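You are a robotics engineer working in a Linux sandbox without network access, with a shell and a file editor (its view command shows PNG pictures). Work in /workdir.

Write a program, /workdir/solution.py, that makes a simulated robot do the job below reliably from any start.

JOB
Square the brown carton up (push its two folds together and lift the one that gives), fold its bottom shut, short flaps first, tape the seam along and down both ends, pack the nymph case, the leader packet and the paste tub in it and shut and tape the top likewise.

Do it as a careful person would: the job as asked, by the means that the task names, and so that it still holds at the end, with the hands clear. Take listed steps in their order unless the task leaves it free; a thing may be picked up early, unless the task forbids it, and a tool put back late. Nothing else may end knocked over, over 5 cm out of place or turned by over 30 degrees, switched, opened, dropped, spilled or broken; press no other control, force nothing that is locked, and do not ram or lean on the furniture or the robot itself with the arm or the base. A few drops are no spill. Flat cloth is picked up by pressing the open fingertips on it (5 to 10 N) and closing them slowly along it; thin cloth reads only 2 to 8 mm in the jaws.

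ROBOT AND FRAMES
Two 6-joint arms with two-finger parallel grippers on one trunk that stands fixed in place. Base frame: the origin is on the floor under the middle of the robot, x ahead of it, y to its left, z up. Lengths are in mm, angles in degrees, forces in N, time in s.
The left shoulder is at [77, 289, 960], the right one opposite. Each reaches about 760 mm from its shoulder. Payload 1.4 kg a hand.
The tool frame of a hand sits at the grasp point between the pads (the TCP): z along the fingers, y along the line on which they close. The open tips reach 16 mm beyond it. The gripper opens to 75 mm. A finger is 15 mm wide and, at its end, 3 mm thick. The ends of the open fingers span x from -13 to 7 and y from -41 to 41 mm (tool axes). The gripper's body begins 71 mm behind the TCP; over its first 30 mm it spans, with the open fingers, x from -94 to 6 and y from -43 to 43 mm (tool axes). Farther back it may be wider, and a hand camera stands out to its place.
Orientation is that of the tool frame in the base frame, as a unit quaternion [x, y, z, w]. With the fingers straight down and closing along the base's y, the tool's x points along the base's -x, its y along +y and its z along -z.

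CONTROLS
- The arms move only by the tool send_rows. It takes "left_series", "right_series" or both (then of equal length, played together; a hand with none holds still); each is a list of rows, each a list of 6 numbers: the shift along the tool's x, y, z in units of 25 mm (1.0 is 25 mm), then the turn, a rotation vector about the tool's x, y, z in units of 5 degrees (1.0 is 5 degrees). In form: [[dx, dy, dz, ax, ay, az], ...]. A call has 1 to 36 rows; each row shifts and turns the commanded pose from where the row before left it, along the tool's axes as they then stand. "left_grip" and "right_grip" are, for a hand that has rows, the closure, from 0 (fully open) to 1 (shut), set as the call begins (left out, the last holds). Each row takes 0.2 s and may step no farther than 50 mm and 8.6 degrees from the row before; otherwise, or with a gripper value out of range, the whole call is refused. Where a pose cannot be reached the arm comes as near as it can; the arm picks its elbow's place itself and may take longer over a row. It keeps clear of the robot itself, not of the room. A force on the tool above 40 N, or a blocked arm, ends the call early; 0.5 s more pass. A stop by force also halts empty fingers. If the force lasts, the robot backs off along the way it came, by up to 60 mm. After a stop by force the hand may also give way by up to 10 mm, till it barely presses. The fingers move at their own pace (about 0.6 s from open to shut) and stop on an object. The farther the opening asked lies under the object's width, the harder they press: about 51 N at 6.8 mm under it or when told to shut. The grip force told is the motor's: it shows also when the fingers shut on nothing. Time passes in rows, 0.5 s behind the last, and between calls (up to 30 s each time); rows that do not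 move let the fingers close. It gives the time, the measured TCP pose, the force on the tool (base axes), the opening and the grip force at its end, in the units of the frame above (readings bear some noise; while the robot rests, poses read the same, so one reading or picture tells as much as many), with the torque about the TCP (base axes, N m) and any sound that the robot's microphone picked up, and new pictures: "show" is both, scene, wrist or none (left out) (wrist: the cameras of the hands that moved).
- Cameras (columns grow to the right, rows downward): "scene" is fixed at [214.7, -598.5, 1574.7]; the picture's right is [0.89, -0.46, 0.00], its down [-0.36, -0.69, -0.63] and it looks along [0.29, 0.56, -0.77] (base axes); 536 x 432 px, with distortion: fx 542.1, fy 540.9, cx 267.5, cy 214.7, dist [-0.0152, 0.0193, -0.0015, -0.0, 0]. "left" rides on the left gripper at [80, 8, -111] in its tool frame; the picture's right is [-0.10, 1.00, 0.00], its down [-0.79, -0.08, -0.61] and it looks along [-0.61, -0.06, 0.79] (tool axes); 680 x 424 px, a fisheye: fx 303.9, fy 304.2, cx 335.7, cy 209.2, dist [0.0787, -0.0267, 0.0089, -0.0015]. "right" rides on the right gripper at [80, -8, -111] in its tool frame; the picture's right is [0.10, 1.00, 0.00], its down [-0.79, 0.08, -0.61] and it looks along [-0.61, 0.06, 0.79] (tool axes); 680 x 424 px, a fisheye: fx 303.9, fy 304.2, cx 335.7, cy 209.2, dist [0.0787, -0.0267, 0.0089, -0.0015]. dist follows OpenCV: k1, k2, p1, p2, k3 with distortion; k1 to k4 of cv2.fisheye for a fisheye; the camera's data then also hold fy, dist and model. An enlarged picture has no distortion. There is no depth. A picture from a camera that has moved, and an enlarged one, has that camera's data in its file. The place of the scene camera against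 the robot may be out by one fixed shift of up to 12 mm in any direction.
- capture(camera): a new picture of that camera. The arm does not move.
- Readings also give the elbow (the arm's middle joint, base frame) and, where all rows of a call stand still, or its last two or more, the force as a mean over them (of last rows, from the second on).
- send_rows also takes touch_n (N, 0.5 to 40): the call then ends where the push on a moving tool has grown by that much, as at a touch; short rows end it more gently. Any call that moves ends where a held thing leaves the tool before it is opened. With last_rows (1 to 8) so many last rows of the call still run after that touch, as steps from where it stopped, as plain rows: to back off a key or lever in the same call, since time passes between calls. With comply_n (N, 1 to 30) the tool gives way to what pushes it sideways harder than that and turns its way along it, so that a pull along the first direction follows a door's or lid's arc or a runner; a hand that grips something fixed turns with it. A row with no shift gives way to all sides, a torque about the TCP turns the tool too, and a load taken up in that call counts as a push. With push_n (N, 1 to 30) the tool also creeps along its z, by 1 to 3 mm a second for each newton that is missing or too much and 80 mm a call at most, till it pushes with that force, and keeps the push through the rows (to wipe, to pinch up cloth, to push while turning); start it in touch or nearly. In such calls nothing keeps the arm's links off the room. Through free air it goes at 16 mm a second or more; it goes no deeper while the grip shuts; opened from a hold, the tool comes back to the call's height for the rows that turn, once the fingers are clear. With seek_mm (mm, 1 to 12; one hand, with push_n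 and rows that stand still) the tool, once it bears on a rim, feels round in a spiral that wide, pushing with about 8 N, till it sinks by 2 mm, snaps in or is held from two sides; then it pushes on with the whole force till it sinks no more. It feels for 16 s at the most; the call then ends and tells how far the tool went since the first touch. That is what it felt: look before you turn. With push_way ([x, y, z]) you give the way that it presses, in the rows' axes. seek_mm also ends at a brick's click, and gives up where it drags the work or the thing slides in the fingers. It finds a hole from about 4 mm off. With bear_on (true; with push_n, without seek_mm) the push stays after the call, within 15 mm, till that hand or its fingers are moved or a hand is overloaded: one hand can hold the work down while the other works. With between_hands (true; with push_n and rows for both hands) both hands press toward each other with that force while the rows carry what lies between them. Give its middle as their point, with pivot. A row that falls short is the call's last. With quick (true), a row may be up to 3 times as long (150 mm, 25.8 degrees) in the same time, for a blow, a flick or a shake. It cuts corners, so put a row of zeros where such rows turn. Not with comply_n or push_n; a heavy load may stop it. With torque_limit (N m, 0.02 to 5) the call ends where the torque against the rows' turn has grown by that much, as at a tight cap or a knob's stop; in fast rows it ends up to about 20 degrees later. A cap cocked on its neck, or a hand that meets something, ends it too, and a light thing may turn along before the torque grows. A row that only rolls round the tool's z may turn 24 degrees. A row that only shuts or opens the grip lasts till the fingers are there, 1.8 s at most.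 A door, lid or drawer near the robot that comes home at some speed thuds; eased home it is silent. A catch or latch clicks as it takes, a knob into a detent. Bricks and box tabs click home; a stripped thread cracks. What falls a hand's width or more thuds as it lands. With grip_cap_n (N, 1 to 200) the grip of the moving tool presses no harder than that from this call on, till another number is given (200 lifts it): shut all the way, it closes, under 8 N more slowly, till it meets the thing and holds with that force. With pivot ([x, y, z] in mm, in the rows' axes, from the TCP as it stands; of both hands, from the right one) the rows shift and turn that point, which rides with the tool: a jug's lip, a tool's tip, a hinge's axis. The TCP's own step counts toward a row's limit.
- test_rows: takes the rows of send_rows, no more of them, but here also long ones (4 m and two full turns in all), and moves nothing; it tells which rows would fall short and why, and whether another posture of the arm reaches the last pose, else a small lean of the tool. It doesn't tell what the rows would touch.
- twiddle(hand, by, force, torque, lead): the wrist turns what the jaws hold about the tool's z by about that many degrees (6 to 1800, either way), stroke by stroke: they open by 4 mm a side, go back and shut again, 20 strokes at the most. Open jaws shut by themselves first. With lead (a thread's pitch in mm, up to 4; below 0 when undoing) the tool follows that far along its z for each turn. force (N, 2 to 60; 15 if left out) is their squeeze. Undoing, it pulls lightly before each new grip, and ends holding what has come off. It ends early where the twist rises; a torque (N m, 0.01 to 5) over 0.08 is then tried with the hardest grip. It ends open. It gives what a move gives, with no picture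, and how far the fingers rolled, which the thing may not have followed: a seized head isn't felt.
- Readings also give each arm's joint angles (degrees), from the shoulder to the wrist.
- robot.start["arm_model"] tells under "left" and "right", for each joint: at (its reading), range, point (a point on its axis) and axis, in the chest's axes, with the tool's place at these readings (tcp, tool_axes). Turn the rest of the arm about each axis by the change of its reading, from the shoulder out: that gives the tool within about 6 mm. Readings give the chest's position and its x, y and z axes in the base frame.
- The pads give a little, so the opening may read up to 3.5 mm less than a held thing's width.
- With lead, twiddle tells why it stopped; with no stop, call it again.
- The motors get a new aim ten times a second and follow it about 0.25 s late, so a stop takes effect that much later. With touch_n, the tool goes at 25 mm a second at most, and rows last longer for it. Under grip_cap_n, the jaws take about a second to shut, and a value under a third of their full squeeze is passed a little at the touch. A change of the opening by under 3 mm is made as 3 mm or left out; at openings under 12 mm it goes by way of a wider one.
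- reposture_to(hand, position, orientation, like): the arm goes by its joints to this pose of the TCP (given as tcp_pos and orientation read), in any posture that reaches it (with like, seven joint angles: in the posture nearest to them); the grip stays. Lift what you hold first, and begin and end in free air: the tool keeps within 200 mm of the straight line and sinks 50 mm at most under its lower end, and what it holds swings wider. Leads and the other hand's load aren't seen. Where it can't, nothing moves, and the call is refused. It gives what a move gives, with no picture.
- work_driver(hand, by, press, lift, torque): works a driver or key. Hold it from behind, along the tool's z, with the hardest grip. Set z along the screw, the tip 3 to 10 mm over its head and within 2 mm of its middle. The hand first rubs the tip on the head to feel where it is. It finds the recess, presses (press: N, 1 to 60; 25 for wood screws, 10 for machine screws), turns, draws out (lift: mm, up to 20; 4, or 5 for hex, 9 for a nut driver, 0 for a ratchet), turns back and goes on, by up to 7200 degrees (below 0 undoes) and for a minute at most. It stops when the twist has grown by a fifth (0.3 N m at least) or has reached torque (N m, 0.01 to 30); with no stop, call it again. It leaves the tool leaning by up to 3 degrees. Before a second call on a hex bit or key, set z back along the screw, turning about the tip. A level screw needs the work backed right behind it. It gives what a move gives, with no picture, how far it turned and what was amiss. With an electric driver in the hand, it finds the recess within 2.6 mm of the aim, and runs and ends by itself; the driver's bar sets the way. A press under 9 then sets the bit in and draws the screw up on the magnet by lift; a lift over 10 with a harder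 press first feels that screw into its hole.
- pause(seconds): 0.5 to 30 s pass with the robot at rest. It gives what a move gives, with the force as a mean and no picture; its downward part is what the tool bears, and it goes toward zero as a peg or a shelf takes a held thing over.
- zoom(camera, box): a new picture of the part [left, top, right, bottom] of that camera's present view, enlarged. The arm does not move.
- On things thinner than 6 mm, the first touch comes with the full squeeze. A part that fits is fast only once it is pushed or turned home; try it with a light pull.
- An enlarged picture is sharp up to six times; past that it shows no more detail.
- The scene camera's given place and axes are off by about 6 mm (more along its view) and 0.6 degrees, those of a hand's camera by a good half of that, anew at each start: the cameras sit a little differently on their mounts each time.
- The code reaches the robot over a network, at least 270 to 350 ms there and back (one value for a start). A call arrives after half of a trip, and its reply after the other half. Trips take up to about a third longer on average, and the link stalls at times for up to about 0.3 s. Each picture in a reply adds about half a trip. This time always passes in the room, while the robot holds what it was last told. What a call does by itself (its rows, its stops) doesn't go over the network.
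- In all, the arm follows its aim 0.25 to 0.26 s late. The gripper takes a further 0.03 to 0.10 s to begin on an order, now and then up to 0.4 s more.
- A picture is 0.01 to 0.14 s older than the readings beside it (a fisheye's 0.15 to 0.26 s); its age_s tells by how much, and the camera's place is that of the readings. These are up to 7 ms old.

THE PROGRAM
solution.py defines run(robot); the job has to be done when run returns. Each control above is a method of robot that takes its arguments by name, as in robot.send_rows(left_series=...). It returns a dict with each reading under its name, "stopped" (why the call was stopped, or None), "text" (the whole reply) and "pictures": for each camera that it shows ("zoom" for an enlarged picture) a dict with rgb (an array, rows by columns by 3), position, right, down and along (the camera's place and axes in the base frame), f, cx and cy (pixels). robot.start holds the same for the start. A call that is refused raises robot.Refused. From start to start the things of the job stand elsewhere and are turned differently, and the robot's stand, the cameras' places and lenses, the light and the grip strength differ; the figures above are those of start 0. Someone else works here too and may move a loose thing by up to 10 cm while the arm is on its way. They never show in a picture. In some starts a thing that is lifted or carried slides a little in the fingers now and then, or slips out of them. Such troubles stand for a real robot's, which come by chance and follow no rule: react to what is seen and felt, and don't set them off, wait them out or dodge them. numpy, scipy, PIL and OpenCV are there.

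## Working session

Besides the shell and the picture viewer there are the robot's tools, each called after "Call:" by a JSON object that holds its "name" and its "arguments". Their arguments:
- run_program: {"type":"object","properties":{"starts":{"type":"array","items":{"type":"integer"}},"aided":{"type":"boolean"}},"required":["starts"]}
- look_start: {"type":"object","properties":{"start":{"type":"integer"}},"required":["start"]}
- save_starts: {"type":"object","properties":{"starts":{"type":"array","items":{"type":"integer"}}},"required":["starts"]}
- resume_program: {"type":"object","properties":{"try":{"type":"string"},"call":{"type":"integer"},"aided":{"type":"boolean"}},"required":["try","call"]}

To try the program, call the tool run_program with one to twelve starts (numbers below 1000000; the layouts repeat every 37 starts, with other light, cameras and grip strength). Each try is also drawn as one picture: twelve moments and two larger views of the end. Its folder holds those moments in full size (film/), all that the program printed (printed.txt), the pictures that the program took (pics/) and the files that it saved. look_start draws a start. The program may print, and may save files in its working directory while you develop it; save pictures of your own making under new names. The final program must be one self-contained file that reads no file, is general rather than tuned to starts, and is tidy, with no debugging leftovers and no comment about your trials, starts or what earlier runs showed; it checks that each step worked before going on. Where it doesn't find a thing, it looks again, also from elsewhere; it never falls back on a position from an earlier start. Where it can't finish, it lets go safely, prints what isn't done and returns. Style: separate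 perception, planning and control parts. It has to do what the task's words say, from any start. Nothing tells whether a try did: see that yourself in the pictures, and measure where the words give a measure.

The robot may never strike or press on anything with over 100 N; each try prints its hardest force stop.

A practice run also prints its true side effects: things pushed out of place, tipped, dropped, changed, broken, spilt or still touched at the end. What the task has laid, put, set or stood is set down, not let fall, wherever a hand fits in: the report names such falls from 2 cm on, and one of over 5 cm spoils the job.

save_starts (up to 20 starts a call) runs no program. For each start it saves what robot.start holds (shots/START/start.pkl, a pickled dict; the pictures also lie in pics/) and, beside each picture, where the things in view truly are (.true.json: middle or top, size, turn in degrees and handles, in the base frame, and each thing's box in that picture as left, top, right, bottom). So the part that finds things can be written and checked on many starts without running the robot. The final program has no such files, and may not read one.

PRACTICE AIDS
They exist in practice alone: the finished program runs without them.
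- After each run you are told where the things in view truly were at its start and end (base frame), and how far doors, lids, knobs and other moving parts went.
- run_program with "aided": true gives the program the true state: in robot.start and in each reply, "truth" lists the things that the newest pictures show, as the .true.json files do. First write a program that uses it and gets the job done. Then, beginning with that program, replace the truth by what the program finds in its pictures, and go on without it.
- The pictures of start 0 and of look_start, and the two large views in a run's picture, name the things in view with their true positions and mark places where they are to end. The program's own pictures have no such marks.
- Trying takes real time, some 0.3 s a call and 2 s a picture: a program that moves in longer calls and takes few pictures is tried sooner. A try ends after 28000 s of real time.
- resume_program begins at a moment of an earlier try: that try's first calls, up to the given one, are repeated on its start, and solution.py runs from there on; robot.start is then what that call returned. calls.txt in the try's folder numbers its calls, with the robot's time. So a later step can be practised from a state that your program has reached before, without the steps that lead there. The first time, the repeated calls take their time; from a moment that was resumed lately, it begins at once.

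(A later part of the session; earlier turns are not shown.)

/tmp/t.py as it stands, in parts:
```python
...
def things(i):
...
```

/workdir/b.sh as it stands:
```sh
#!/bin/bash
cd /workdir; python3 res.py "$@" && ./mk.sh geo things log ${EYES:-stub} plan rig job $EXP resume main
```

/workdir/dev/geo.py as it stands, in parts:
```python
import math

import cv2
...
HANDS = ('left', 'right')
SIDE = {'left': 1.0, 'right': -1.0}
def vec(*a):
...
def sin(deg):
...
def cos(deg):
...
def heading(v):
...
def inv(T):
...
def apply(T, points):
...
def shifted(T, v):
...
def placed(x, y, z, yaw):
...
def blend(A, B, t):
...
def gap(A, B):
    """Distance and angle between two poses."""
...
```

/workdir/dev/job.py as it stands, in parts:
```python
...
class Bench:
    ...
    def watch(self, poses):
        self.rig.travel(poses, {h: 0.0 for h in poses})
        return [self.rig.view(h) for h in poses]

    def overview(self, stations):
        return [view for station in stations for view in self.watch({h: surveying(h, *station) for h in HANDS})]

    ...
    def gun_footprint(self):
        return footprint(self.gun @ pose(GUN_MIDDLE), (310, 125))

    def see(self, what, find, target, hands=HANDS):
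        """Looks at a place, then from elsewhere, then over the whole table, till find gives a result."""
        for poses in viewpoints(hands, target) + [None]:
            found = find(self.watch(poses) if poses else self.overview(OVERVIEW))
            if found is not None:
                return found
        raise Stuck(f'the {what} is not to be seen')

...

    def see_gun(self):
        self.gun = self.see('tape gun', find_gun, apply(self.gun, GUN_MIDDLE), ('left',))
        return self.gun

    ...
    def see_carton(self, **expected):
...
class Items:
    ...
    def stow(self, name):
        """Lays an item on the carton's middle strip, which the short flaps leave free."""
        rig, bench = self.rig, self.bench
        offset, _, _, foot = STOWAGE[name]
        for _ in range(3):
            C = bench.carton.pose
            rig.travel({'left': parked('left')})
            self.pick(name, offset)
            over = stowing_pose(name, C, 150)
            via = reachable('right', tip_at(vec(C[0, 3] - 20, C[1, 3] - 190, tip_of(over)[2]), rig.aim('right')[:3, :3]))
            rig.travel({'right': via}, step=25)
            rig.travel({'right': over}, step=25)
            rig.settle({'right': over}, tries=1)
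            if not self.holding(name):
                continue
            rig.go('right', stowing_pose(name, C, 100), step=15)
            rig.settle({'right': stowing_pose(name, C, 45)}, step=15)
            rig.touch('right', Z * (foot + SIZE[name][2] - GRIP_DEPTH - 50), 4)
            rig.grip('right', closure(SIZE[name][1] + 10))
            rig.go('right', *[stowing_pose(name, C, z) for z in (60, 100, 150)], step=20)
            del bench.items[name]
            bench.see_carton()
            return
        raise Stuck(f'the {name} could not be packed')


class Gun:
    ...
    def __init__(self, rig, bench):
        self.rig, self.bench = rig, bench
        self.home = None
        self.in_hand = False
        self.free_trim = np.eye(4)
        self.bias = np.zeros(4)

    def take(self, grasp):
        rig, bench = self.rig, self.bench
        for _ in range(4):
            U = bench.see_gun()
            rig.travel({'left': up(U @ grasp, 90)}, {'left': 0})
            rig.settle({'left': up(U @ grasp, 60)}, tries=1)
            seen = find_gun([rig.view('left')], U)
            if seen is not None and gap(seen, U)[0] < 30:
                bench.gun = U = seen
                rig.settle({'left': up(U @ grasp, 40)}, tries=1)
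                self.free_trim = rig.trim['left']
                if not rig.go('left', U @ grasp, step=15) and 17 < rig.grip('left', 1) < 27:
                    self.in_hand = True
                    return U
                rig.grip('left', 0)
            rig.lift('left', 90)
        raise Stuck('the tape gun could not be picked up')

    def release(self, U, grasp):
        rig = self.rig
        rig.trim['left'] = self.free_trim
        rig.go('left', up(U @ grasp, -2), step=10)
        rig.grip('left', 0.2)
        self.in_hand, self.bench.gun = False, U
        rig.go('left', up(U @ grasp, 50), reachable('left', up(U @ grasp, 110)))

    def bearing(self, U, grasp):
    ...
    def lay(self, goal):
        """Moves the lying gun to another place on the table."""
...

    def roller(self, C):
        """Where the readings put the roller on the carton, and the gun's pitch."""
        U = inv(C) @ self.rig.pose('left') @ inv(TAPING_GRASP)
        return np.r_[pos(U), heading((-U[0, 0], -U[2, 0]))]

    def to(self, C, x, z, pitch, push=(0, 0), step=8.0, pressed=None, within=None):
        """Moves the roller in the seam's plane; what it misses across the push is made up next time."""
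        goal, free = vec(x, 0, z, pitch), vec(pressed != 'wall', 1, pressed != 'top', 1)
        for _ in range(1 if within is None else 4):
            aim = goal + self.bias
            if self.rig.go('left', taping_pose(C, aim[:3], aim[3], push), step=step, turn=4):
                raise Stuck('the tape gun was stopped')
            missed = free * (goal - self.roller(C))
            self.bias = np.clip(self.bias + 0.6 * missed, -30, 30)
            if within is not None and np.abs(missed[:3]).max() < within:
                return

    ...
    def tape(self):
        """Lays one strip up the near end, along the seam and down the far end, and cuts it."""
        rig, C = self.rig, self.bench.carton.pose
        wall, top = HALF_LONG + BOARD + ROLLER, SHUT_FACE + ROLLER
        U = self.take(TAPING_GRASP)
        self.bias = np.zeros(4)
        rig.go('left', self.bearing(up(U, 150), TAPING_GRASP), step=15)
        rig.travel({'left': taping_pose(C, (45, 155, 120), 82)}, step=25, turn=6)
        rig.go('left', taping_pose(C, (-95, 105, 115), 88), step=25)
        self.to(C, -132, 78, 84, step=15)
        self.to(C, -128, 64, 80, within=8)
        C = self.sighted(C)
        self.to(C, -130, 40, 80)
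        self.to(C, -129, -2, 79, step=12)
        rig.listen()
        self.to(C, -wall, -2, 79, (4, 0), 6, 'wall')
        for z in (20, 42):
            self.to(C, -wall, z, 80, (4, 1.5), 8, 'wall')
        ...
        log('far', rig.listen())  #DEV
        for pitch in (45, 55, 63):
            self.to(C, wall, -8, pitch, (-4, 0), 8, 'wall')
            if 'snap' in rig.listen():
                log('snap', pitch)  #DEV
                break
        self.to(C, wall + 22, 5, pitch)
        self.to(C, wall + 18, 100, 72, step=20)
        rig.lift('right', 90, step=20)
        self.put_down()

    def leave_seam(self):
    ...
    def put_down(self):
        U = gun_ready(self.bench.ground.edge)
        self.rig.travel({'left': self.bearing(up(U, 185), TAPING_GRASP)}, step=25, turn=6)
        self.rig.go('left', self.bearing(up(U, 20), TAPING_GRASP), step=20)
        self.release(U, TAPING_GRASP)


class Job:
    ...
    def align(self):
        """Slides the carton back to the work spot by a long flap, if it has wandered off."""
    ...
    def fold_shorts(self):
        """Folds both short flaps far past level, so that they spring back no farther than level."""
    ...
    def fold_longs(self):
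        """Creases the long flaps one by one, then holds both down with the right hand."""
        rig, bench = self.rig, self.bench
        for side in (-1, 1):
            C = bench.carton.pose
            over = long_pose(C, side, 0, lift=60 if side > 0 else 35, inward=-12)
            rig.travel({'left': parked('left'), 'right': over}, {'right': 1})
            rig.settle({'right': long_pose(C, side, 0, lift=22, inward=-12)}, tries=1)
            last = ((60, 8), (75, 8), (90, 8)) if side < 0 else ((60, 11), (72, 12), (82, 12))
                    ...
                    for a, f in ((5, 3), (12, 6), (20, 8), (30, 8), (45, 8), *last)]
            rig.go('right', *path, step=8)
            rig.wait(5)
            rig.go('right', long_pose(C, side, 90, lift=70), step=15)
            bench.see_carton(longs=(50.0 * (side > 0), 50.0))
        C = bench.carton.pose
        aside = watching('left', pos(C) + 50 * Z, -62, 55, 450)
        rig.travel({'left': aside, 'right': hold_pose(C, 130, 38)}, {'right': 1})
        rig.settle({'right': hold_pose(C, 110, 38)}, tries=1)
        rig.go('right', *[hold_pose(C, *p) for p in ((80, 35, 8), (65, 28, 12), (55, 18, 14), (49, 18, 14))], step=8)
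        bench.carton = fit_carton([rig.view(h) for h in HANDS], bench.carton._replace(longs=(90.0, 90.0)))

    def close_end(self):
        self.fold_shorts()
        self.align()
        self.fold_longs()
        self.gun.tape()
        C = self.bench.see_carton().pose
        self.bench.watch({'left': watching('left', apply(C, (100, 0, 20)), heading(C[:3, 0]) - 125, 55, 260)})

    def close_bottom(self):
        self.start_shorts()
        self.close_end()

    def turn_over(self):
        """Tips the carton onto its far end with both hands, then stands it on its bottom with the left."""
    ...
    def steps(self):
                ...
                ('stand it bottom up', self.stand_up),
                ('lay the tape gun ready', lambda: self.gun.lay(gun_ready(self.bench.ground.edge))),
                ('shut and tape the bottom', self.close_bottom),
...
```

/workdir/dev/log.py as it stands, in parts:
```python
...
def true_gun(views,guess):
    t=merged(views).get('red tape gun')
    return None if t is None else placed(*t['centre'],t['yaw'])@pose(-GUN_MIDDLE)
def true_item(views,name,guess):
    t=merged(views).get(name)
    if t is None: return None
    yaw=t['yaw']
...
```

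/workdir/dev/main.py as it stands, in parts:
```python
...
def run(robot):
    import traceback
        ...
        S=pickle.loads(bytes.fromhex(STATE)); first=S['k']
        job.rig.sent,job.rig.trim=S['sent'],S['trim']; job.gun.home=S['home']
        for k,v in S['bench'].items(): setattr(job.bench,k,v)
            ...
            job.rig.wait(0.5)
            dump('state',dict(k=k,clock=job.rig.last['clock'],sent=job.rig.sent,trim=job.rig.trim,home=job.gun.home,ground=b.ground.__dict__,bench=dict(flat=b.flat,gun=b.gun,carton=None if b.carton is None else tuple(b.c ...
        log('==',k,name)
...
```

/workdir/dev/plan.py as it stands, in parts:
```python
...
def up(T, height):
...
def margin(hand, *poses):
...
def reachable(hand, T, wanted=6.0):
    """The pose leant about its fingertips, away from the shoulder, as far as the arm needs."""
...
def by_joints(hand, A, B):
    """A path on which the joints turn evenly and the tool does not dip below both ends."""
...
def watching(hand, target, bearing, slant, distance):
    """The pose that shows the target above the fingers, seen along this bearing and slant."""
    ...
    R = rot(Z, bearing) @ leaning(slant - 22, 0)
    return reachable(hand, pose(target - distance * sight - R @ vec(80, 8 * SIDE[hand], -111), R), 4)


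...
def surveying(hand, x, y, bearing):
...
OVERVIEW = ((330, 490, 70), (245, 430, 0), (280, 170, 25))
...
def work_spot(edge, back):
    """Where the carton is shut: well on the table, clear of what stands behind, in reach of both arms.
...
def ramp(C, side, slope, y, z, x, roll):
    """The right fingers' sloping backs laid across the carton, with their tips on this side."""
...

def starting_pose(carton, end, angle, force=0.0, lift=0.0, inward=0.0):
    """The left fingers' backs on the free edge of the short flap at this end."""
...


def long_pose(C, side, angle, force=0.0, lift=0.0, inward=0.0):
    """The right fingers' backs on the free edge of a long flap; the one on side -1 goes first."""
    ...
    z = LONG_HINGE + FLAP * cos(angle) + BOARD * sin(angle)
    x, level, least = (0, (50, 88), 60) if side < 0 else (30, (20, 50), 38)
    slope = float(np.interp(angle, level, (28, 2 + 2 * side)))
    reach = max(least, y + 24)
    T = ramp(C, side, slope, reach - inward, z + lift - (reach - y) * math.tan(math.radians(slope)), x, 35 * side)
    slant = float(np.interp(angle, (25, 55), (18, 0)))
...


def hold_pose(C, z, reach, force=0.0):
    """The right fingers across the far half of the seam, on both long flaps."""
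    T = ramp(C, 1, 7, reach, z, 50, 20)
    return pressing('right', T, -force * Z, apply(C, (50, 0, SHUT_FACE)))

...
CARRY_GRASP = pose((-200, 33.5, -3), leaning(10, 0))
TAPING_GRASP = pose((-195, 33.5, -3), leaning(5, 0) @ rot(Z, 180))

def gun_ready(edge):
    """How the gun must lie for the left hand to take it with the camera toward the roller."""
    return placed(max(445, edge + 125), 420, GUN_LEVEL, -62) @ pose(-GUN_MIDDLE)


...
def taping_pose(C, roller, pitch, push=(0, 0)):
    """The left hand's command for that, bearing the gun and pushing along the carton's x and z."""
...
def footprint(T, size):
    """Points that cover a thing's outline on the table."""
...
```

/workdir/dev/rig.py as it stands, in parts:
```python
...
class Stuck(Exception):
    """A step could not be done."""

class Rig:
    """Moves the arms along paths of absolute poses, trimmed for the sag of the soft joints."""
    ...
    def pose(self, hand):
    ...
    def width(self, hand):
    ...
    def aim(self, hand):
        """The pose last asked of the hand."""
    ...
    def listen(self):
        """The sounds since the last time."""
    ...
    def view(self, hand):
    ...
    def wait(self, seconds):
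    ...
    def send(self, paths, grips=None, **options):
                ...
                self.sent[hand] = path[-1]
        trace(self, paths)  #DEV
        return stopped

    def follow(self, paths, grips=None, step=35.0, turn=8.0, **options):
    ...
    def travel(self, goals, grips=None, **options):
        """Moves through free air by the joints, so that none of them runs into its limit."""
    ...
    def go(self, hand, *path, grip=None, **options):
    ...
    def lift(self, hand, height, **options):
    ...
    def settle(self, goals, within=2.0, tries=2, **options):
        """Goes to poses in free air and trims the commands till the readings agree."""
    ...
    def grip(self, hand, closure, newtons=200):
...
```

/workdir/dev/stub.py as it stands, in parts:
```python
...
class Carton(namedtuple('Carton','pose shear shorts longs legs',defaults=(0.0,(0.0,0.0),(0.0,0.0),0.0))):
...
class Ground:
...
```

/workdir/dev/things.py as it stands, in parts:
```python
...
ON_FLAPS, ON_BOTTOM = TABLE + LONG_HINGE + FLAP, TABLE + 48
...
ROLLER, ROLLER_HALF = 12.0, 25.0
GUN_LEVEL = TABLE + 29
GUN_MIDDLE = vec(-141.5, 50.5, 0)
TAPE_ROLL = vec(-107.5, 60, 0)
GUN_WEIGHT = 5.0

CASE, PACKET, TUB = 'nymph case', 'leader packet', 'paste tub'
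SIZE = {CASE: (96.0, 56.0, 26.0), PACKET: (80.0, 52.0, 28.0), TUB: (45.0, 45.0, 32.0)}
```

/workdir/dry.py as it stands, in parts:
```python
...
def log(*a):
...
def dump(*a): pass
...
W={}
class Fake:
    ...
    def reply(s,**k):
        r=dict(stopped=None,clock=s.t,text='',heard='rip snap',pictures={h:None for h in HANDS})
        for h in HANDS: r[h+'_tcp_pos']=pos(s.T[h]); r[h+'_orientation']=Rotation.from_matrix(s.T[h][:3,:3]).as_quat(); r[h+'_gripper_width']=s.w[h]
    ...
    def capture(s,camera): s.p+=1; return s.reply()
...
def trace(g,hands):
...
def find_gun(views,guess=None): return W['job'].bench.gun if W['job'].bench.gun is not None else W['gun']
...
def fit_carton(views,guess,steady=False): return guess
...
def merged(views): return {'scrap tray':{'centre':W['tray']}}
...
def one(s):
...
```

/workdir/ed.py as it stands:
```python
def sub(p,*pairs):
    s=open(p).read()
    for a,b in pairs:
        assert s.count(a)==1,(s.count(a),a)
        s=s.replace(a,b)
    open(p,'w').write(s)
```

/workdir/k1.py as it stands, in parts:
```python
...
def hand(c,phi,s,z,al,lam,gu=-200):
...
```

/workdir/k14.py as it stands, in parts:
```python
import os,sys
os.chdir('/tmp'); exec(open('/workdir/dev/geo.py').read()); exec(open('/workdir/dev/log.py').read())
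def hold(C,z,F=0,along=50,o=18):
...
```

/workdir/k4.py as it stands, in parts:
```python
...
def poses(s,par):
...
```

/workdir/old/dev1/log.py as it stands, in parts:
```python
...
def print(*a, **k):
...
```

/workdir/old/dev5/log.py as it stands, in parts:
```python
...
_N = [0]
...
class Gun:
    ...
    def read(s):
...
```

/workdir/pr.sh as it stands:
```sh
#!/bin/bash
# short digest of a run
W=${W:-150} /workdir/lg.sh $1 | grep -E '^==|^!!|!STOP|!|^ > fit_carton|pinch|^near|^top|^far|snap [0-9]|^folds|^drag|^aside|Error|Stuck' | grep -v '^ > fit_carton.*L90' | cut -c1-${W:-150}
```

View /workdir/view/a.png

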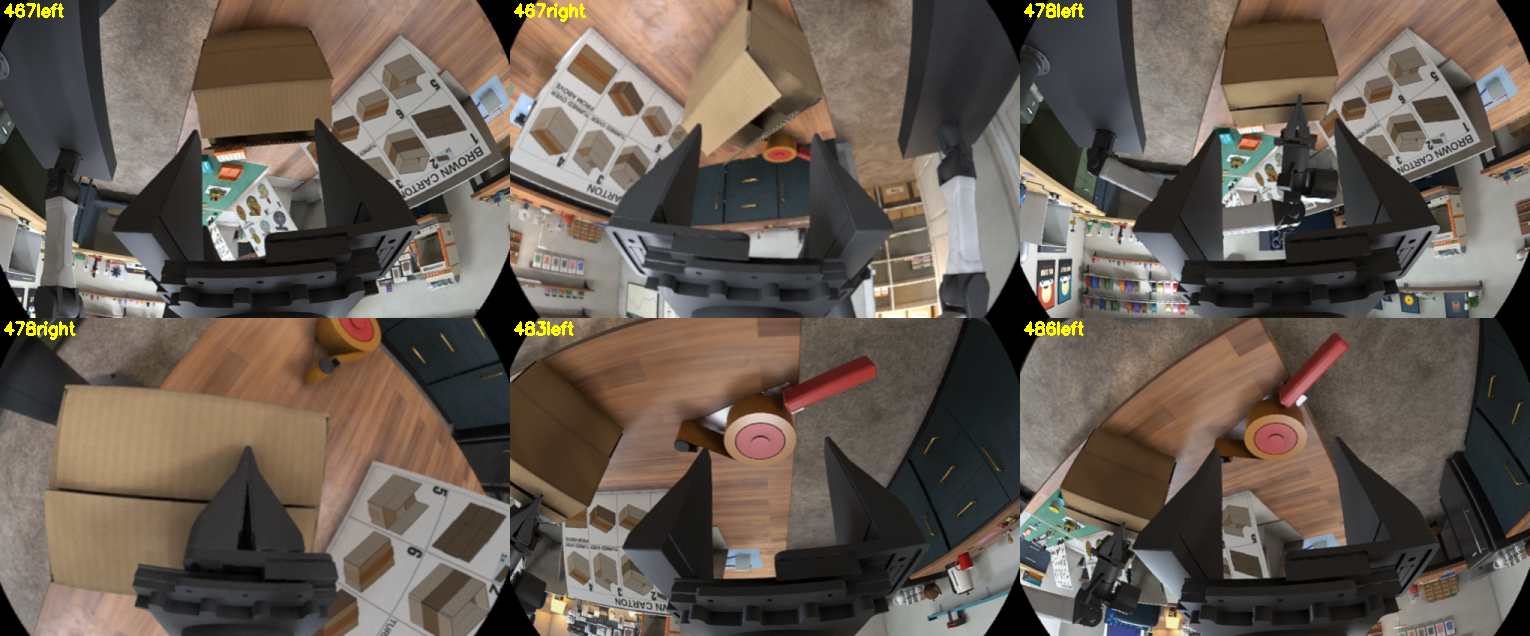

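```bash
cd /workdir; cat > a.py <<'E'
from ed import sub
sub('dev/things.py',
("GUN_WEIGHT = 5.0\n","""GUN_WEIGHT = 5.0
ROLL_RADIUS = 54.0
GUN_OUTLINE = np.array([(x + r * cos(a), y + r * sin(a), 0) for a in range(0, 360, 30)
                        for x, y, r in ((0, 0, ROLLER), (-45, 25, 25), (*TAPE_ROLL[:2], ROLL_RADIUS))]
                       + [(u, v, 0) for u in range(-295, -160, 20) for v in (22, 45)])
"""))
sub('dev/plan.py',
("""    return reachable(hand, pose(target - distance * sight - R @ vec(80, 8 * SIDE[hand], -111), R), 4)
""","""    poses = [reachable(hand, pose(target - d * sight - R @ vec(80, 8 * SIDE[hand], -111), R), 4)
             for d in np.arange(distance, 220, -25)]
    return next((T for T in poses if margin(hand, T) > 3), poses[0])
"""),
("""    x, level, least = (0, (50, 88), 60) if side < 0 else (30, (20, 50), 38)
""","""    if side < 0:
        x, level, least, roll = 0, (50, 88), np.interp(angle, (30, 75), (60, 85)), np.interp(angle, (30, 70), (-35, -22))
    else:
        x, level, least, roll = 30, (20, 50), 38, 35 + 8 * stretch(C)
"""),
("math.tan(math.radians(slope)), x, 35 * side)","math.tan(math.radians(slope)), x, roll)"),
("def starting_pose(",'''def stretch(C):
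    """How far the right arm has to reach for the carton, from 0 to 1."""
    return float(np.clip((C[0, 3] - 400) / 60, 0, 1))


def starting_pose('''),
("ramp(C, 1, 7, reach, z, 50, 20)","ramp(C, 1, 7, reach, z, 50, 20 + 9 * stretch(C))"),
('''def gun_ready(edge):
    """How the gun must lie for the left hand to take it with the camera toward the roller."""
    return placed(max(445, edge + 125), 420, GUN_LEVEL, -62) @ pose(-GUN_MIDDLE)
''','''def gun_ready(edge, back, home):
    """How the gun must lie, near its own place, for the left hand to take it with the camera toward the roller."""
    inward = max(0.0, 375 - apply(home, GUN_MIDDLE)[1])
    x = min(max(445, edge + 125) + 0.4 * inward, back - 105)
    return placed(x, 420 - inward, GUN_LEVEL, -62 - 0.12 * inward) @ pose(-GUN_MIDDLE)


def gun_way(back, A, B):
    """The lying gun's poses from A to B, just over the table and short of what stands behind."""
    def at(t):
        U = blend(A @ pose(GUN_MIDDLE), B @ pose(GUN_MIDDLE), t) @ pose(-GUN_MIDDLE)
        over = max(0.0, apply(U, GUN_OUTLINE)[:, 0].max() + 22 - back)
        return shifted(U, vec(-over * min(1, 5 * t, 5 - 5 * t), 0, 12))

    return [at(t) for t in np.linspace(0, 1, 11)]


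def gun_move(back, A, B):
    """A grasp and the way along which it brings the gun from A to B, or as far as the wrist turns."""
    for share in (1, 0.75, 0.5, 0.3):
        way = gun_way(back, A, blend(A @ pose(GUN_MIDDLE), B @ pose(GUN_MIDDLE), share) @ pose(-GUN_MIDDLE))
        for grasp in (CARRY_GRASP, TAPING_GRASP):
            if margin('left', *[U @ grasp for U in way], up(A @ grasp, 50), up(way[-1] @ grasp, 40)) > 3:
                return grasp, way
    return None, None
'''))
sub('dev/rig.py',
('''class Rig:''','''class Dropped(Stuck):
    """A thing has left the fingers."""


class Rig:'''))
sub('dev/job.py',
("""        self.rig.travel(poses, {h: 0.0 for h in poses})
""","""        with contextlib.suppress(Stuck):
            self.rig.travel(poses, {h: 0.0 for h in poses})
"""),
("""    def overview(self, stations):
        return [view for station in stations for view in self.watch({h: surveying(h, *station) for h in HANDS})]""",
"""    def overview(self, stations, hands=HANDS):
        return [view for station in stations for view in self.watch({h: surveying(h, *station) for h in hands})]"""),
("self.overview(OVERVIEW))","self.overview(OVERVIEW, hands))"),
("return footprint(self.gun @ pose(GUN_MIDDLE), (310, 125))","return apply(self.gun, GUN_OUTLINE)[:, :2]"),
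("""    def see_gun(self):
        self.gun = self.see('tape gun', find_gun, apply(self.gun, GUN_MIDDLE), ('left',))""","""    def see_gun(self):
        self.gun = self.see('tape gun', lambda views: find_gun(views, self.gun), apply(self.gun, GUN_MIDDLE), ('left',))"""),
("""        self.home = None
        self.in_hand = False""","""        self.home = self.ready = None
        self.in_hand = False"""),
("""    def take(self, grasp):
        rig, bench = self.rig, self.bench
        for _ in range(4):
            U = bench.see_gun()
            rig.travel({'left': up(U @ grasp, 90)}, {'left': 0})
            rig.settle({'left': up(U @ grasp, 60)}, tries=1)
            seen = find_gun([rig.view('left')], U)
            if seen is not None and gap(seen, U)[0] < 30:
                bench.gun = U = seen
                rig.settle({'left': up(U @ grasp, 40)}, tries=1)
                self.free_trim = rig.trim['left']
                if not rig.go('left', U @ grasp, step=15) and 17 < rig.grip('left', 1) < 27:
                    self.in_hand = True
                    return U
                rig.grip('left', 0)
            rig.lift('left', 90)
        raise Stuck('the tape gun could not be picked up')
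""",'''    def take(self, grasp):
        """Grips the gun where it was last seen; tells whether that worked."""
        rig, bench, U = self.rig, self.bench, self.bench.gun
        rig.travel({'left': up(U @ grasp, 90)}, {'left': 0})
        rig.settle({'left': up(U @ grasp, 60)}, tries=1)
        seen = find_gun([rig.view('left')], U)
        if seen is not None and gap(seen @ grasp, U @ grasp)[0] < 30:
            bench.gun = U = seen
            rig.settle({'left': up(U @ grasp, 40)}, tries=1)
            self.free_trim = rig.trim['left']
            self.in_hand = not rig.go('left', U @ grasp, step=15) and 17 < rig.grip('left', 1) < 27
        if not self.in_hand:
            rig.grip('left', 0)
            rig.lift('left', 90)
        return self.in_hand

    def check(self, stopped):
        """Raises if the last move was stopped or has lost the gun."""
        if self.rig.width('left') < 15:
            self.in_hand = False
            self.rig.trim['left'] = self.free_trim
            raise Dropped('the tape gun slipped out of the fingers')
        if stopped:
            raise Stuck('the tape gun was stopped')
'''),
("""        for _ in range(3):
            U = self.take(CARRY_GRASP)
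            if self.home is None:
                self.home = U
            middle = pose(GUN_MIDDLE)
            path = [up(blend(U @ middle, goal @ middle, t), 12) @ inv(middle) for t in np.linspace(0, 1, 6)]
            self.rig.go('left', *[self.bearing(P, CARRY_GRASP) for P in path], step=20, turn=5)
            self.release(goal, CARRY_GRASP)
            off = gap(self.bench.see_gun() @ middle, goal @ middle)
            if off[0] < 25 and off[1] < 12:
                return
        raise Stuck('the tape gun could not be laid in place')
""",'''        rig, bench = self.rig, self.bench
        for _ in range(8):
            off = gap(bench.see_gun() @ pose(GUN_MIDDLE), goal @ pose(GUN_MIDDLE))
            if off[0] < 22 and off[1] < 10:
                return
            grasp, way = gun_move(bench.ground.back, bench.gun, goal)
            if grasp is None:
                raise Stuck('the tape gun lies out of reach')
            if self.take(grasp):
                way = gun_way(bench.ground.back, bench.gun, up(way[-1], -12))
                rig.go('left', *[self.bearing(U, grasp) for U in way], step=20, turn=5)
                self.release(up(rig.aim('left') @ inv(grasp), -12) if rig.last['stopped'] else up(way[-1], -12), grasp)
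        raise Stuck('the tape gun could not be laid in place')

    def lay_ready(self):
        if self.home is None:
            self.home = self.bench.see_gun()
            self.ready = gun_ready(self.bench.ground.edge, self.bench.ground.back, self.home)
        self.lay(self.ready)
'''),
("""            if self.rig.go('left', taping_pose(C, aim[:3], aim[3], push), step=step, turn=4):
                raise Stuck('the tape gun was stopped')
""","""            self.check(self.rig.go('left', taping_pose(C, aim[:3], aim[3], push), step=step, turn=4))
"""),
("""        U = self.take(TAPING_GRASP)
        self.bias = np.zeros(4)
        rig.go('left', self.bearing(up(U, 150), TAPING_GRASP), step=15)
        rig.travel({'left': taping_pose(C, (45, 155, 120), 82)}, step=25, turn=6)
        rig.go('left', taping_pose(C, (-95, 105, 115), 88), step=25)
""","""        self.bias = np.zeros(4)
        self.carry(self.bearing(up(self.bench.gun, 150), TAPING_GRASP), taping_pose(C, (45, 155, 120), 82))
        self.check(rig.go('left', taping_pose(C, (-95, 105, 115), 88), step=25))
"""),
("""    def roller(self, C):""","""    def carry(self, *stations):
        for T in stations:
            self.check(self.rig.go('left', *by_joints('left', self.rig.aim('left'), T), step=20, turn=6))

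    def roller(self, C):"""),
("""        rig.lift('right', 90, step=20)
        self.put_down()
""","""        rig.lift('right', 90, step=20)
"""),
("""        U = gun_ready(self.bench.ground.edge)
        self.rig.travel({'left': self.bearing(up(U, 185), TAPING_GRASP)}, step=25, turn=6)
        self.rig.go('left', self.bearing(up(U, 20), TAPING_GRASP), step=20)
        self.release(U, TAPING_GRASP)
""","""        self.carry(*[self.bearing(up(self.ready, height), TAPING_GRASP) for height in (185, 20)])
        self.release(self.ready, TAPING_GRASP)
"""),
("""            bench.see_carton(longs=(50.0 * (side > 0), 50.0))
        C = bench.carton.pose
""",'''            bench.see_carton(longs=(50.0 * (side > 0), 50.0))

    def hold_longs(self):
        """Holds both long flaps down with the right hand."""
        rig, bench, C = self.rig, self.bench, self.bench.carton.pose
'''),
('"""Creases the long flaps one by one, then holds both down with the right hand."""','"""Creases the long flaps one by one."""'),
("""        self.gun.tape()
        C = self""","""        self.gun.lay_ready()
        self.hold_longs()
        if not self.gun.take(TAPING_GRASP):
            raise Stuck('the tape gun could not be picked up')
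        self.gun.tape()
        self.gun.put_down()
        C = self"""),
("lambda: self.gun.lay(gun_ready(self.bench.ground.edge))","self.gun.lay_ready"),
)
sub('dev/geo.py',("import math\n","import contextlib\nimport math\n"))
sub('dev/log.py',("""    t=merged(views).get('red tape gun')
""","""    t=merged(views).get('red tape gun')
    if t is None and guess is not None:
        r=_N[0].robot.capture(camera='scene'); dump('skip'); t={t['name']:t for t in r.get('truth',[])}.get('red tape gun')
        if t is None: log('  gun not listed'); return guess
"""))
sub('dev/main.py',("job.gun.home=S['home']","job.gun.home,job.gun.ready=S['home'],S.get('ready')"),("home=job.gun.home,","home=job.gun.home,ready=job.gun.ready,"))
E
python3 a.py; grep -n "def travel" -A14 dev/rig.py | head -3; (N=5 python3 dry.py 0 3 18 & N=5 python3 dry.py 34 4 19; wait)
```

```text
100:    def travel(self, goals, grips=None, **options):
101-        """Moves through free air by the joints, so that none of them runs into its limit."""
102-        goals = {h: reachable(h, T, 4) for h, T in goals.items()}
0 d [ 100. -100.] 448,22,29 {'ny': '522,-324', 'le': '450,-427', 'pa': '437,-545'} 4fold_shorts:569/arms-3 4tape:313/gunarm-2 4tape:321/gunarm-1 4tape:329/gunarm-12 4leave_seam:358/arms-13 4leave_seam:359/arms-9 4leave_seam:359/ik-r-4 4steady:364/ik-r-1
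34 d [100. 100.] 448,22,29 {'ny': '448,-259', 'le': '448,-341', 'pa': '443,-495'} 4fold_shorts:569/arms-3 4tape:313/gunarm-2 4tape:321/gunarm-1 4tape:329/gunarm-12 4leave_seam:358/arms-13 4leave_seam:359/arms-9 4leave_seam:359/ik-r-4 4steady:364/ik-r-1
4 d [-50.   0.] 348,55,40 {} 4fold_shorts:569/arms-3 4tape:313/gunarm-4 4tape:329/gunarm-5
3 d [-50. 100.] 348,55,40 {'ny': '293,-210', 'le': '307,-339', 'pa': '286,-447'} 4fold_shorts:569/arms-3 4tape:313/gunarm-4 4tape:329/gunarm-5
19 d [100. -50.] 448,22,29 {'ny': '453,-475', 'pa': '445,-361'} 4fold_shorts:569/arms-3 4tape:313/gunarm-2 4tape:321/gunarm-1 4tape:329/gunarm-12 4leave_seam:358/arms-13 4leave_seam:359/arms-9 4leave_seam:359/ik-r-4 4steady:364/ik-r-1
18 d [   0. -100.] 360,51,38 {'pa': '332,-520'} 4fold_shorts:569/arms-3 4tape:313/gunarm-4 4tape:314/gunarm-0 4tape:329/gunarm-5
```

```bash
cd /workdir; cat tol2.py | head -60; sed -n 305,366p dev/job.py
```

```text
import sys; sys.argv=sys.argv[:1]
exec(open('/workdir/dry.py').read())
def snap(*a): pass
dx=0;z=ON_FLAPS;k=4
job=W['job']=Job(Fake()); b=job.bench; W.update(k=k,res={},back=585+dx,ly=110,tray=(460+dx,-355))
b.ground=Ground([],[]); b.spot=work_spot(b.ground.edge,b.ground.back); b.gun=gun_ready(b.ground.edge)
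x,y,a=b.spot; b.carton=Carton(placed(x,y,z,a))
job.fold_longs(); job.gun.tape()
print({k:round(v) for k,v in W['res'].items() if v<0})

    def tape(self):
        """Lays one strip up the near end, along the seam and down the far end, and cuts it."""
        rig, C = self.rig, self.bench.carton.pose
        wall, top = HALF_LONG + BOARD + ROLLER, SHUT_FACE + ROLLER
        self.bias = np.zeros(4)
        self.carry(self.bearing(up(self.bench.gun, 150), TAPING_GRASP), taping_pose(C, (45, 155, 120), 82))
        self.check(rig.go('left', taping_pose(C, (-95, 105, 115), 88), step=25))
        self.to(C, -132, 78, 84, step=15)
        self.to(C, -128, 64, 80, within=8)
        C = self.sighted(C)
        self.to(C, -130, 40, 80)
        self.to(C, -129, -2, 79, step=12)
        rig.listen()
        self.to(C, -wall, -2, 79, (4, 0), 6, 'wall')
        for z in (20, 42):
            self.to(C, -wall, z, 80, (4, 1.5), 8, 'wall')
        log('near', rig.listen())  #DEV
        self.to(C, -wall, 56, 82, (1.5, 0), 8, 'wall')
        self.to(C, -110, top + 9, 87, within=8)
        self.to(C, -90, top + 6, 92)
        self.to(C, -88, top, 92, (0, -8), 8, 'top')
        for x in (-84, -56, -28):
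            C = self.sighted(C)
            self.to(C, x, top, 92, (2.5, -8), 8, 'top')
        log('top', rig.listen())  #DEV
        self.leave_seam()
        for x, pitch in ((5, 80), (38, 63), (68, 49)):
            self.to(C, x, top, pitch, (2.5, -7), 8, 'top')
        self.steady()
        C = self.sighted(C)
        self.to(C, 96, top, 39, (2.5, -7), 8, 'top')
        log('top2', rig.listen())  #DEV
        C = self.sighted(C)
        self.to(C, 102, top, 38, (2.5, -6), 8, 'top', within=9)
        self.to(C, wall + 12, top - 4, 38)
        self.to(C, wall + 13, 36, 38, within=6)
        self.to(C, wall, 36, 38, (-4, 0), 8, 'wall')
        for z in (15, -8):
            self.to(C, wall, z, 38, (-4, -1), 8, 'wall')
        log('far', rig.listen())  #DEV
        for pitch in (45, 55, 63):
            self.to(C, wall, -8, pitch, (-4, 0), 8, 'wall')
            if 'snap' in rig.listen():
                log('snap', pitch)  #DEV
                break
        self.to(C, wall + 22, 5, pitch)
        self.to(C, wall + 18, 100, 72, step=20)
        rig.lift('right', 90, step=20)

    def leave_seam(self):
        """Once the tape holds the flaps, the right hand makes way."""
        C = self.bench.carton.pose
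        self.rig.go('right', hold_pose(C, SHUT_FACE + 12, 18), step=12)
        self.rig.go('right', hold_pose(C, SHUT_FACE + 18, -90), step=20)

    def steady(self):
        """The right hand holds the carton beside the seam, against the push on the far end."""
        C = self.bench.carton.pose
        self.rig.go('right', shifted(steady_pose(C, 25), -50 * C[:3, 1]), steady_pose(C, 18), step=20)
        self.rig.go('right', steady_pose(C, 0, 12), step=10)
```

```bash
cd /workdir; cat > tol2.py <<'E'
import sys; sys.argv=sys.argv[:1]
exec(open('/workdir/dry.py').read())
def trial(dx,z,off,roll=None):
    job=W['job']=Job(Fake()); b=job.bench; W.update(k=4,res={},back=585+dx,ly=110,tray=(460+dx,-355))
    b.ground=Ground([],[]); b.spot=work_spot(b.ground.edge,b.ground.back)
    x,y,a=b.spot+off; b.carton=Carton(placed(x,y,z,a))
    job.gun.home=placed(454+dx,415,GUN_LEVEL,0)@pose(-GUN_MIDDLE); b.gun=job.gun.ready=gun_ready(b.ground.edge,b.ground.back,job.gun.home)
    job.hold_longs(); job.gun.take(TAPING_GRASP); job.gun.tape()
    return ' '.join(f'{k[1:]}/{n}{v:.0f}' for (k,n),v in W['res'].items() if v<0)
if __name__=='__main__':
  for st in (0,0.5,1):
    stretch=lambda C: st
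    for off in ((0,0,0),(0,0,-6),(12,0,-6),(0,20,-6),(0,-20,-6)):
        print(st,off,trial(100,ON_FLAPS,vec(*off)),flush=True)
E
python3 tol2.py
```

```text
0 (0, 0, 0) tape:329/gunarm-5
0 (0, 0, -6) tape:329/gunarm-4 tape:340/ik-l-5 tape:341/ik-l-14 tape:342/ik-l-8
0 (12, 0, -6) tape:329/gunarm-3 tape:340/ik-l-17 tape:341/ik-l-26 tape:342/ik-l-20 tape:344/ik-l-6
0 (0, 20, -6) tape:329/gunarm-3 tape:340/ik-l-6 tape:341/ik-l-15 tape:342/ik-l-9
0 (0, -20, -6) tape:329/gunarm-5 tape:340/ik-l-5 tape:341/ik-l-14 tape:342/ik-l-8
0.5 (0, 0, 0) tape:329/gunarm-7 leave_seam:358/arms-7 leave_seam:359/arms-0
0.5 (0, 0, -6) tape:329/gunarm-10 leave_seam:358/arms-5 tape:340/ik-l-5 tape:341/ik-l-14 tape:342/ik-l-8
0.5 (12, 0, -6) tape:329/gunarm-10 leave_seam:358/arms-4 tape:340/ik-l-17 tape:341/ik-l-26 tape:342/ik-l-20 tape:344/ik-l-6
0.5 (0, 20, -6) tape:329/gunarm-11 leave_seam:358/arms-3 tape:340/ik-l-6 tape:341/ik-l-15 tape:342/ik-l-9
0.5 (0, -20, -6) tape:329/gunarm-8 leave_seam:358/arms-5 tape:340/ik-l-5 tape:341/ik-l-14 tape:342/ik-l-8
1 (0, 0, 0) tape:321/gunarm-4 tape:329/gunarm-14 leave_seam:358/arms-12 leave_seam:359/arms-9
1 (0, 0, -6) tape:321/gunarm-6 tape:329/gunarm-18 leave_seam:358/arms-9 leave_seam:359/arms-6 tape:340/ik-l-5 tape:341/ik-l-14 tape:342/ik-l-8
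1 (12, 0, -6) tape:321/gunarm-6 tape:329/gunarm-18 leave_seam:358/arms-8 leave_seam:359/arms-6 tape:340/ik-l-17 tape:341/ik-l-26 tape:342/ik-l-20 tape:344/ik-l-6
1 (0, 20, -6) tape:321/gunarm-7 tape:329/gunarm-19 leave_seam:358/arms-7 leave_seam:359/arms-5 tape:340/ik-l-6 tape:341/ik-l-15 tape:342/ik-l-9
1 (0, -20, -6) tape:321/gunarm-6 tape:329/gunarm-16 leave_seam:358/arms-10 leave_seam:359/arms-7 tape:340/ik-l-5 tape:341/ik-l-14 tape:342/ik-l-8
```

```bash
cd /workdir; cat > a.py <<'E'
from ed import sub
sub('dev/plan.py',
("""    T = ramp(C, 1, 7, reach, z, 50, 20 + 9 * stretch(C))
""","""    turned = C @ placed(50, 0, 0, stretch(C) * np.interp(reach, (-90, 18), (-14, 0)))
    T = ramp(turned, 1, 7, reach, z, 0, 20 + stretch(C) * np.interp(z, (67, 110), (0, 10)))
"""))
E
python3 a.py; cat > a.py <<'E'
exec(open('/workdir/tol2.py').read().split("if __name__")[0])
import os
for off in eval(os.environ['O']):
    for z in (ON_FLAPS,ON_BOTTOM): print(off,z,trial(100,z,vec(*off)),flush=True)
E
O="((0,0,0),(10,0,0),(0,0,4),(10,0,4))" python3 a.py & O="((10,0,8),(20,0,4),(20,0,0),(10,25,4))" python3 a.py; wait
```

```text
(10, 0, 8) 846.0 tape:313/gunarm-22 tape:314/gunarm-16 tape:329/arms-6 tape:329/gunarm-4 leave_seam:358/arms-4 steady:364/ik-r-2
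(0, 0, 0) 846.0 tape:329/gunarm-5
(10, 0, 8) 778.0 tape:313/arms-2 tape:313/gunarm-14 tape:314/arms-1 tape:314/gunarm-6 tape:329/gunarm-6
(0, 0, 0) 778.0 tape:329/gunarm-7
(20, 0, 4) 846.0 tape:313/gunarm-8 tape:314/gunarm-4 tape:329/arms-0 tape:329/gunarm-5
(10, 0, 0) 846.0 tape:329/gunarm-5
(20, 0, 4) 778.0 tape:313/gunarm-1 tape:329/gunarm-7
(10, 0, 0) 778.0 tape:329/gunarm-6
(20, 0, 0) 846.0 tape:329/gunarm-5 tape:341/ik-l-3
(0, 0, 4) 846.0 tape:313/gunarm-0 tape:329/gunarm-5
(20, 0, 0) 778.0 tape:329/gunarm-6
(0, 0, 4) 778.0 tape:329/gunarm-7
(10, 0, 4) 846.0 tape:313/gunarm-4 tape:329/gunarm-5
(10, 25, 4) 846.0 tape:329/gunarm-5
(10, 0, 4) 778.0 tape:329/gunarm-7
(10, 25, 4) 778.0 tape:329/gunarm-6
```

```bash
cd /workdir; cat > a.py <<'E'
from ed import sub
sub('dev/rig.py',
("""        trace(self, paths)  #DEV
        return stopped""","""        trace(self, paths)  #DEV
        arrived = all(np.hypot(*gap(self.sent[h], path[-1])) < 9 for h, path in paths.items())
        return None if arrived and not self.last['stopped'] else stopped"""))
sub('dev/job.py',
("""        for side in (-1, 1):
            C = bench.carton.pose
            over = long_pose""","""        for _ in range(5):
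            C, side = bench.carton.pose, -1 if bench.carton.longs[1] < 38 else 1
            if min(bench.carton.longs) >= 38:
                return
            over = long_pose"""),
("""            rig.go('right', *path, step=8)
            rig.wait(5)
            rig.go('right', long_pose(C, side, 90, lift=70), step=15)
            bench.see_carton(longs=(50.0 * (side > 0), 50.0))
""","""            if not rig.go('right', *path, step=8):
                rig.wait(5)
            rig.lift('right', 70, step=15)
            bench.see_carton(longs=(50.0 if side > 0 else bench.carton.longs[0], 50.0))
        raise Stuck('the long flaps do not fold in')
"""),
("""        bench.carton = fit_carton([rig.view(h) for h in HANDS], bench.carton._replace(longs=(90.0, 90.0)))
""","""        held = fit_carton([rig.view(h) for h in HANDS], bench.carton._replace(longs=(90.0, 90.0)))
        bench.carton = held or bench.carton
        return held is not None and min(held.longs) > 78
"""),
('"""Holds both long flaps down with the right hand."""','"""Holds both long flaps down with the right hand; tells whether they are level."""'),
("""    def close_end(self):
        self.fold_shorts()
        self.align()
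        self.fold_longs()
        self.gun.lay_ready()
        self.hold_longs()
        if not self.gun.take(TAPING_GRASP):
            raise Stuck('the tape gun could not be picked up')
        self.gun.tape()
        self.gun.put_down()
        C = self.bench.see_carton().pose
        self.bench.watch({'left': watching('left', apply(C, (100, 0, 20)), heading(C[:3, 0]) - 125, 55, 260)})
""",'''    def tape_seam(self):
        """One go at taping; tells whether the strip was heard to run off the roll all the way."""
        rig, gun = self.rig, self.gun
        gun.lay_ready()
        try:
            if self.hold_longs() and gun.take(TAPING_GRASP):
                whole = gun.tape()
                gun.put_down()
                return whole
        except Dropped:
            rig.lift('left', 40)
        rig.lift('right', 90, step=20)
        return False

    def close_end(self):
        self.fold_shorts()
        self.align()
        for _ in range(4):
            self.fold_longs()
            whole = self.tape_seam()
            C = self.bench.see_carton(longs=(90.0, 90.0) if whole else (60.0, 60.0)).pose
            self.bench.watch({'left': watching('left', apply(C, (100, 0, 20)), heading(C[:3, 0]) - 125, 55, 260)})  #DEV
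            if whole and min(self.bench.carton.longs) > 80:
                return
        raise Stuck('the tape does not hold the seam')
'''),
("""        log('near', rig.listen())  #DEV
""","""        near = rig.listen()
"""),
("""        log('top', rig.listen())  #DEV
""",""),
("""        log('top2', rig.listen())  #DEV
""",""),
("""        self.to(C, wall + 13, 36, 38, within=6)
""","""        self.to(C, wall + 13, 36, 38, within=6)
        along = rig.listen()
"""),
("""        log('far', rig.listen())  #DEV
        for pitch in (45, 55, 63):
            self.to(C, wall, -8, pitch, (-4, 0), 8, 'wall')
            if 'snap' in rig.listen():
                log('snap', pitch)  #DEV
                break
""","""        for pitch in (45, 55, 63):
            self.to(C, wall, -8, pitch, (-4, 0), 8, 'wall')
            if 'snap' in rig.heard:
                break
        far = rig.listen()
        log('tape', near, '|', along, '|', far, pitch)  #DEV
"""),
("""        rig.lift('right', 90, step=20)

    def leave_seam""","""        rig.lift('right', 90, step=20)
        return 'rip' in near and 'snap' not in near + along and 'rip' in far

    def leave_seam"""),
('"""Lays one strip up the near end, along the seam and down the far end, and cuts it."""','''"""Lays one strip up the near end, along the seam and down the far end, and cuts it.

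        Tells whether it was heard to run off the roll at both ends without breaking between them.
        """'''),
)
E
python3 a.py; sed -i 's/|^near|^top|^far|snap \[0-9\]/|^tape/' pr.sh; N=9 python3 dry.py 3; ./b.sh - 0 9
```

```text
3 FAIL shut and tape the bottom Traceback (most recent call last):
  File "/workdir/dry.py", line 73, in one
    try: step()
         ~~~~^^
  File "job.py", line 638, in close_bottom
  File "job.py", line 634, in close_end
Stuck: the tape does not hold the seam

3 d [-50. 100.] 348,55,40 {'ny': '293,-210', 'le': '307,-339', 'pa': '286,-447'} 4fold_shorts:572/arms-3 4tape:316/gunarm-4 4tape:332/gunarm-5
```

```bash
cd /workdir; sed -i "s/heard='rip snap'/heard='rip'/" dry.py; (N=9 python3 dry.py 3 & N=9 python3 dry.py 0; wait)
```

```text
0 d [ 100. -100.] 448,22,29 {'ny': '522,-324', 'le': '450,-427', 'pa': '437,-545'} 4fold_shorts:572/arms-3 4tape:316/gunarm-8 4tape:317/gunarm-2 4tape:332/arms-0 4tape:332/gunarm-5 5turn_over:668/ik-l-2 7fold_shorts:572/arms-3 7tape:332/gunarm-7
3 d [-50. 100.] 348,55,40 {'ny': '293,-210', 'le': '307,-339', 'pa': '286,-447'} 4fold_shorts:572/arms-3 4tape:316/gunarm-4 4tape:332/gunarm-5 5turn_over:649/trunk-l-3 5turn_over:650/trunk-l-9 5turn_over:651/trunk-l-3 5turn_over:661/trunk-l-25 5turn_over:662/trunk-l-9 7fold_shorts:570/trunk-r-25 7fold_shorts:572/arms-3 7fold_shorts:572/trunk-r-17 7tape:320/trunk-l-22 7tape:322/trunk-l-16 7tape:329/trunk-l-16 7tape:332/trunk-l-7 7tape:332/gunarm-6
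```

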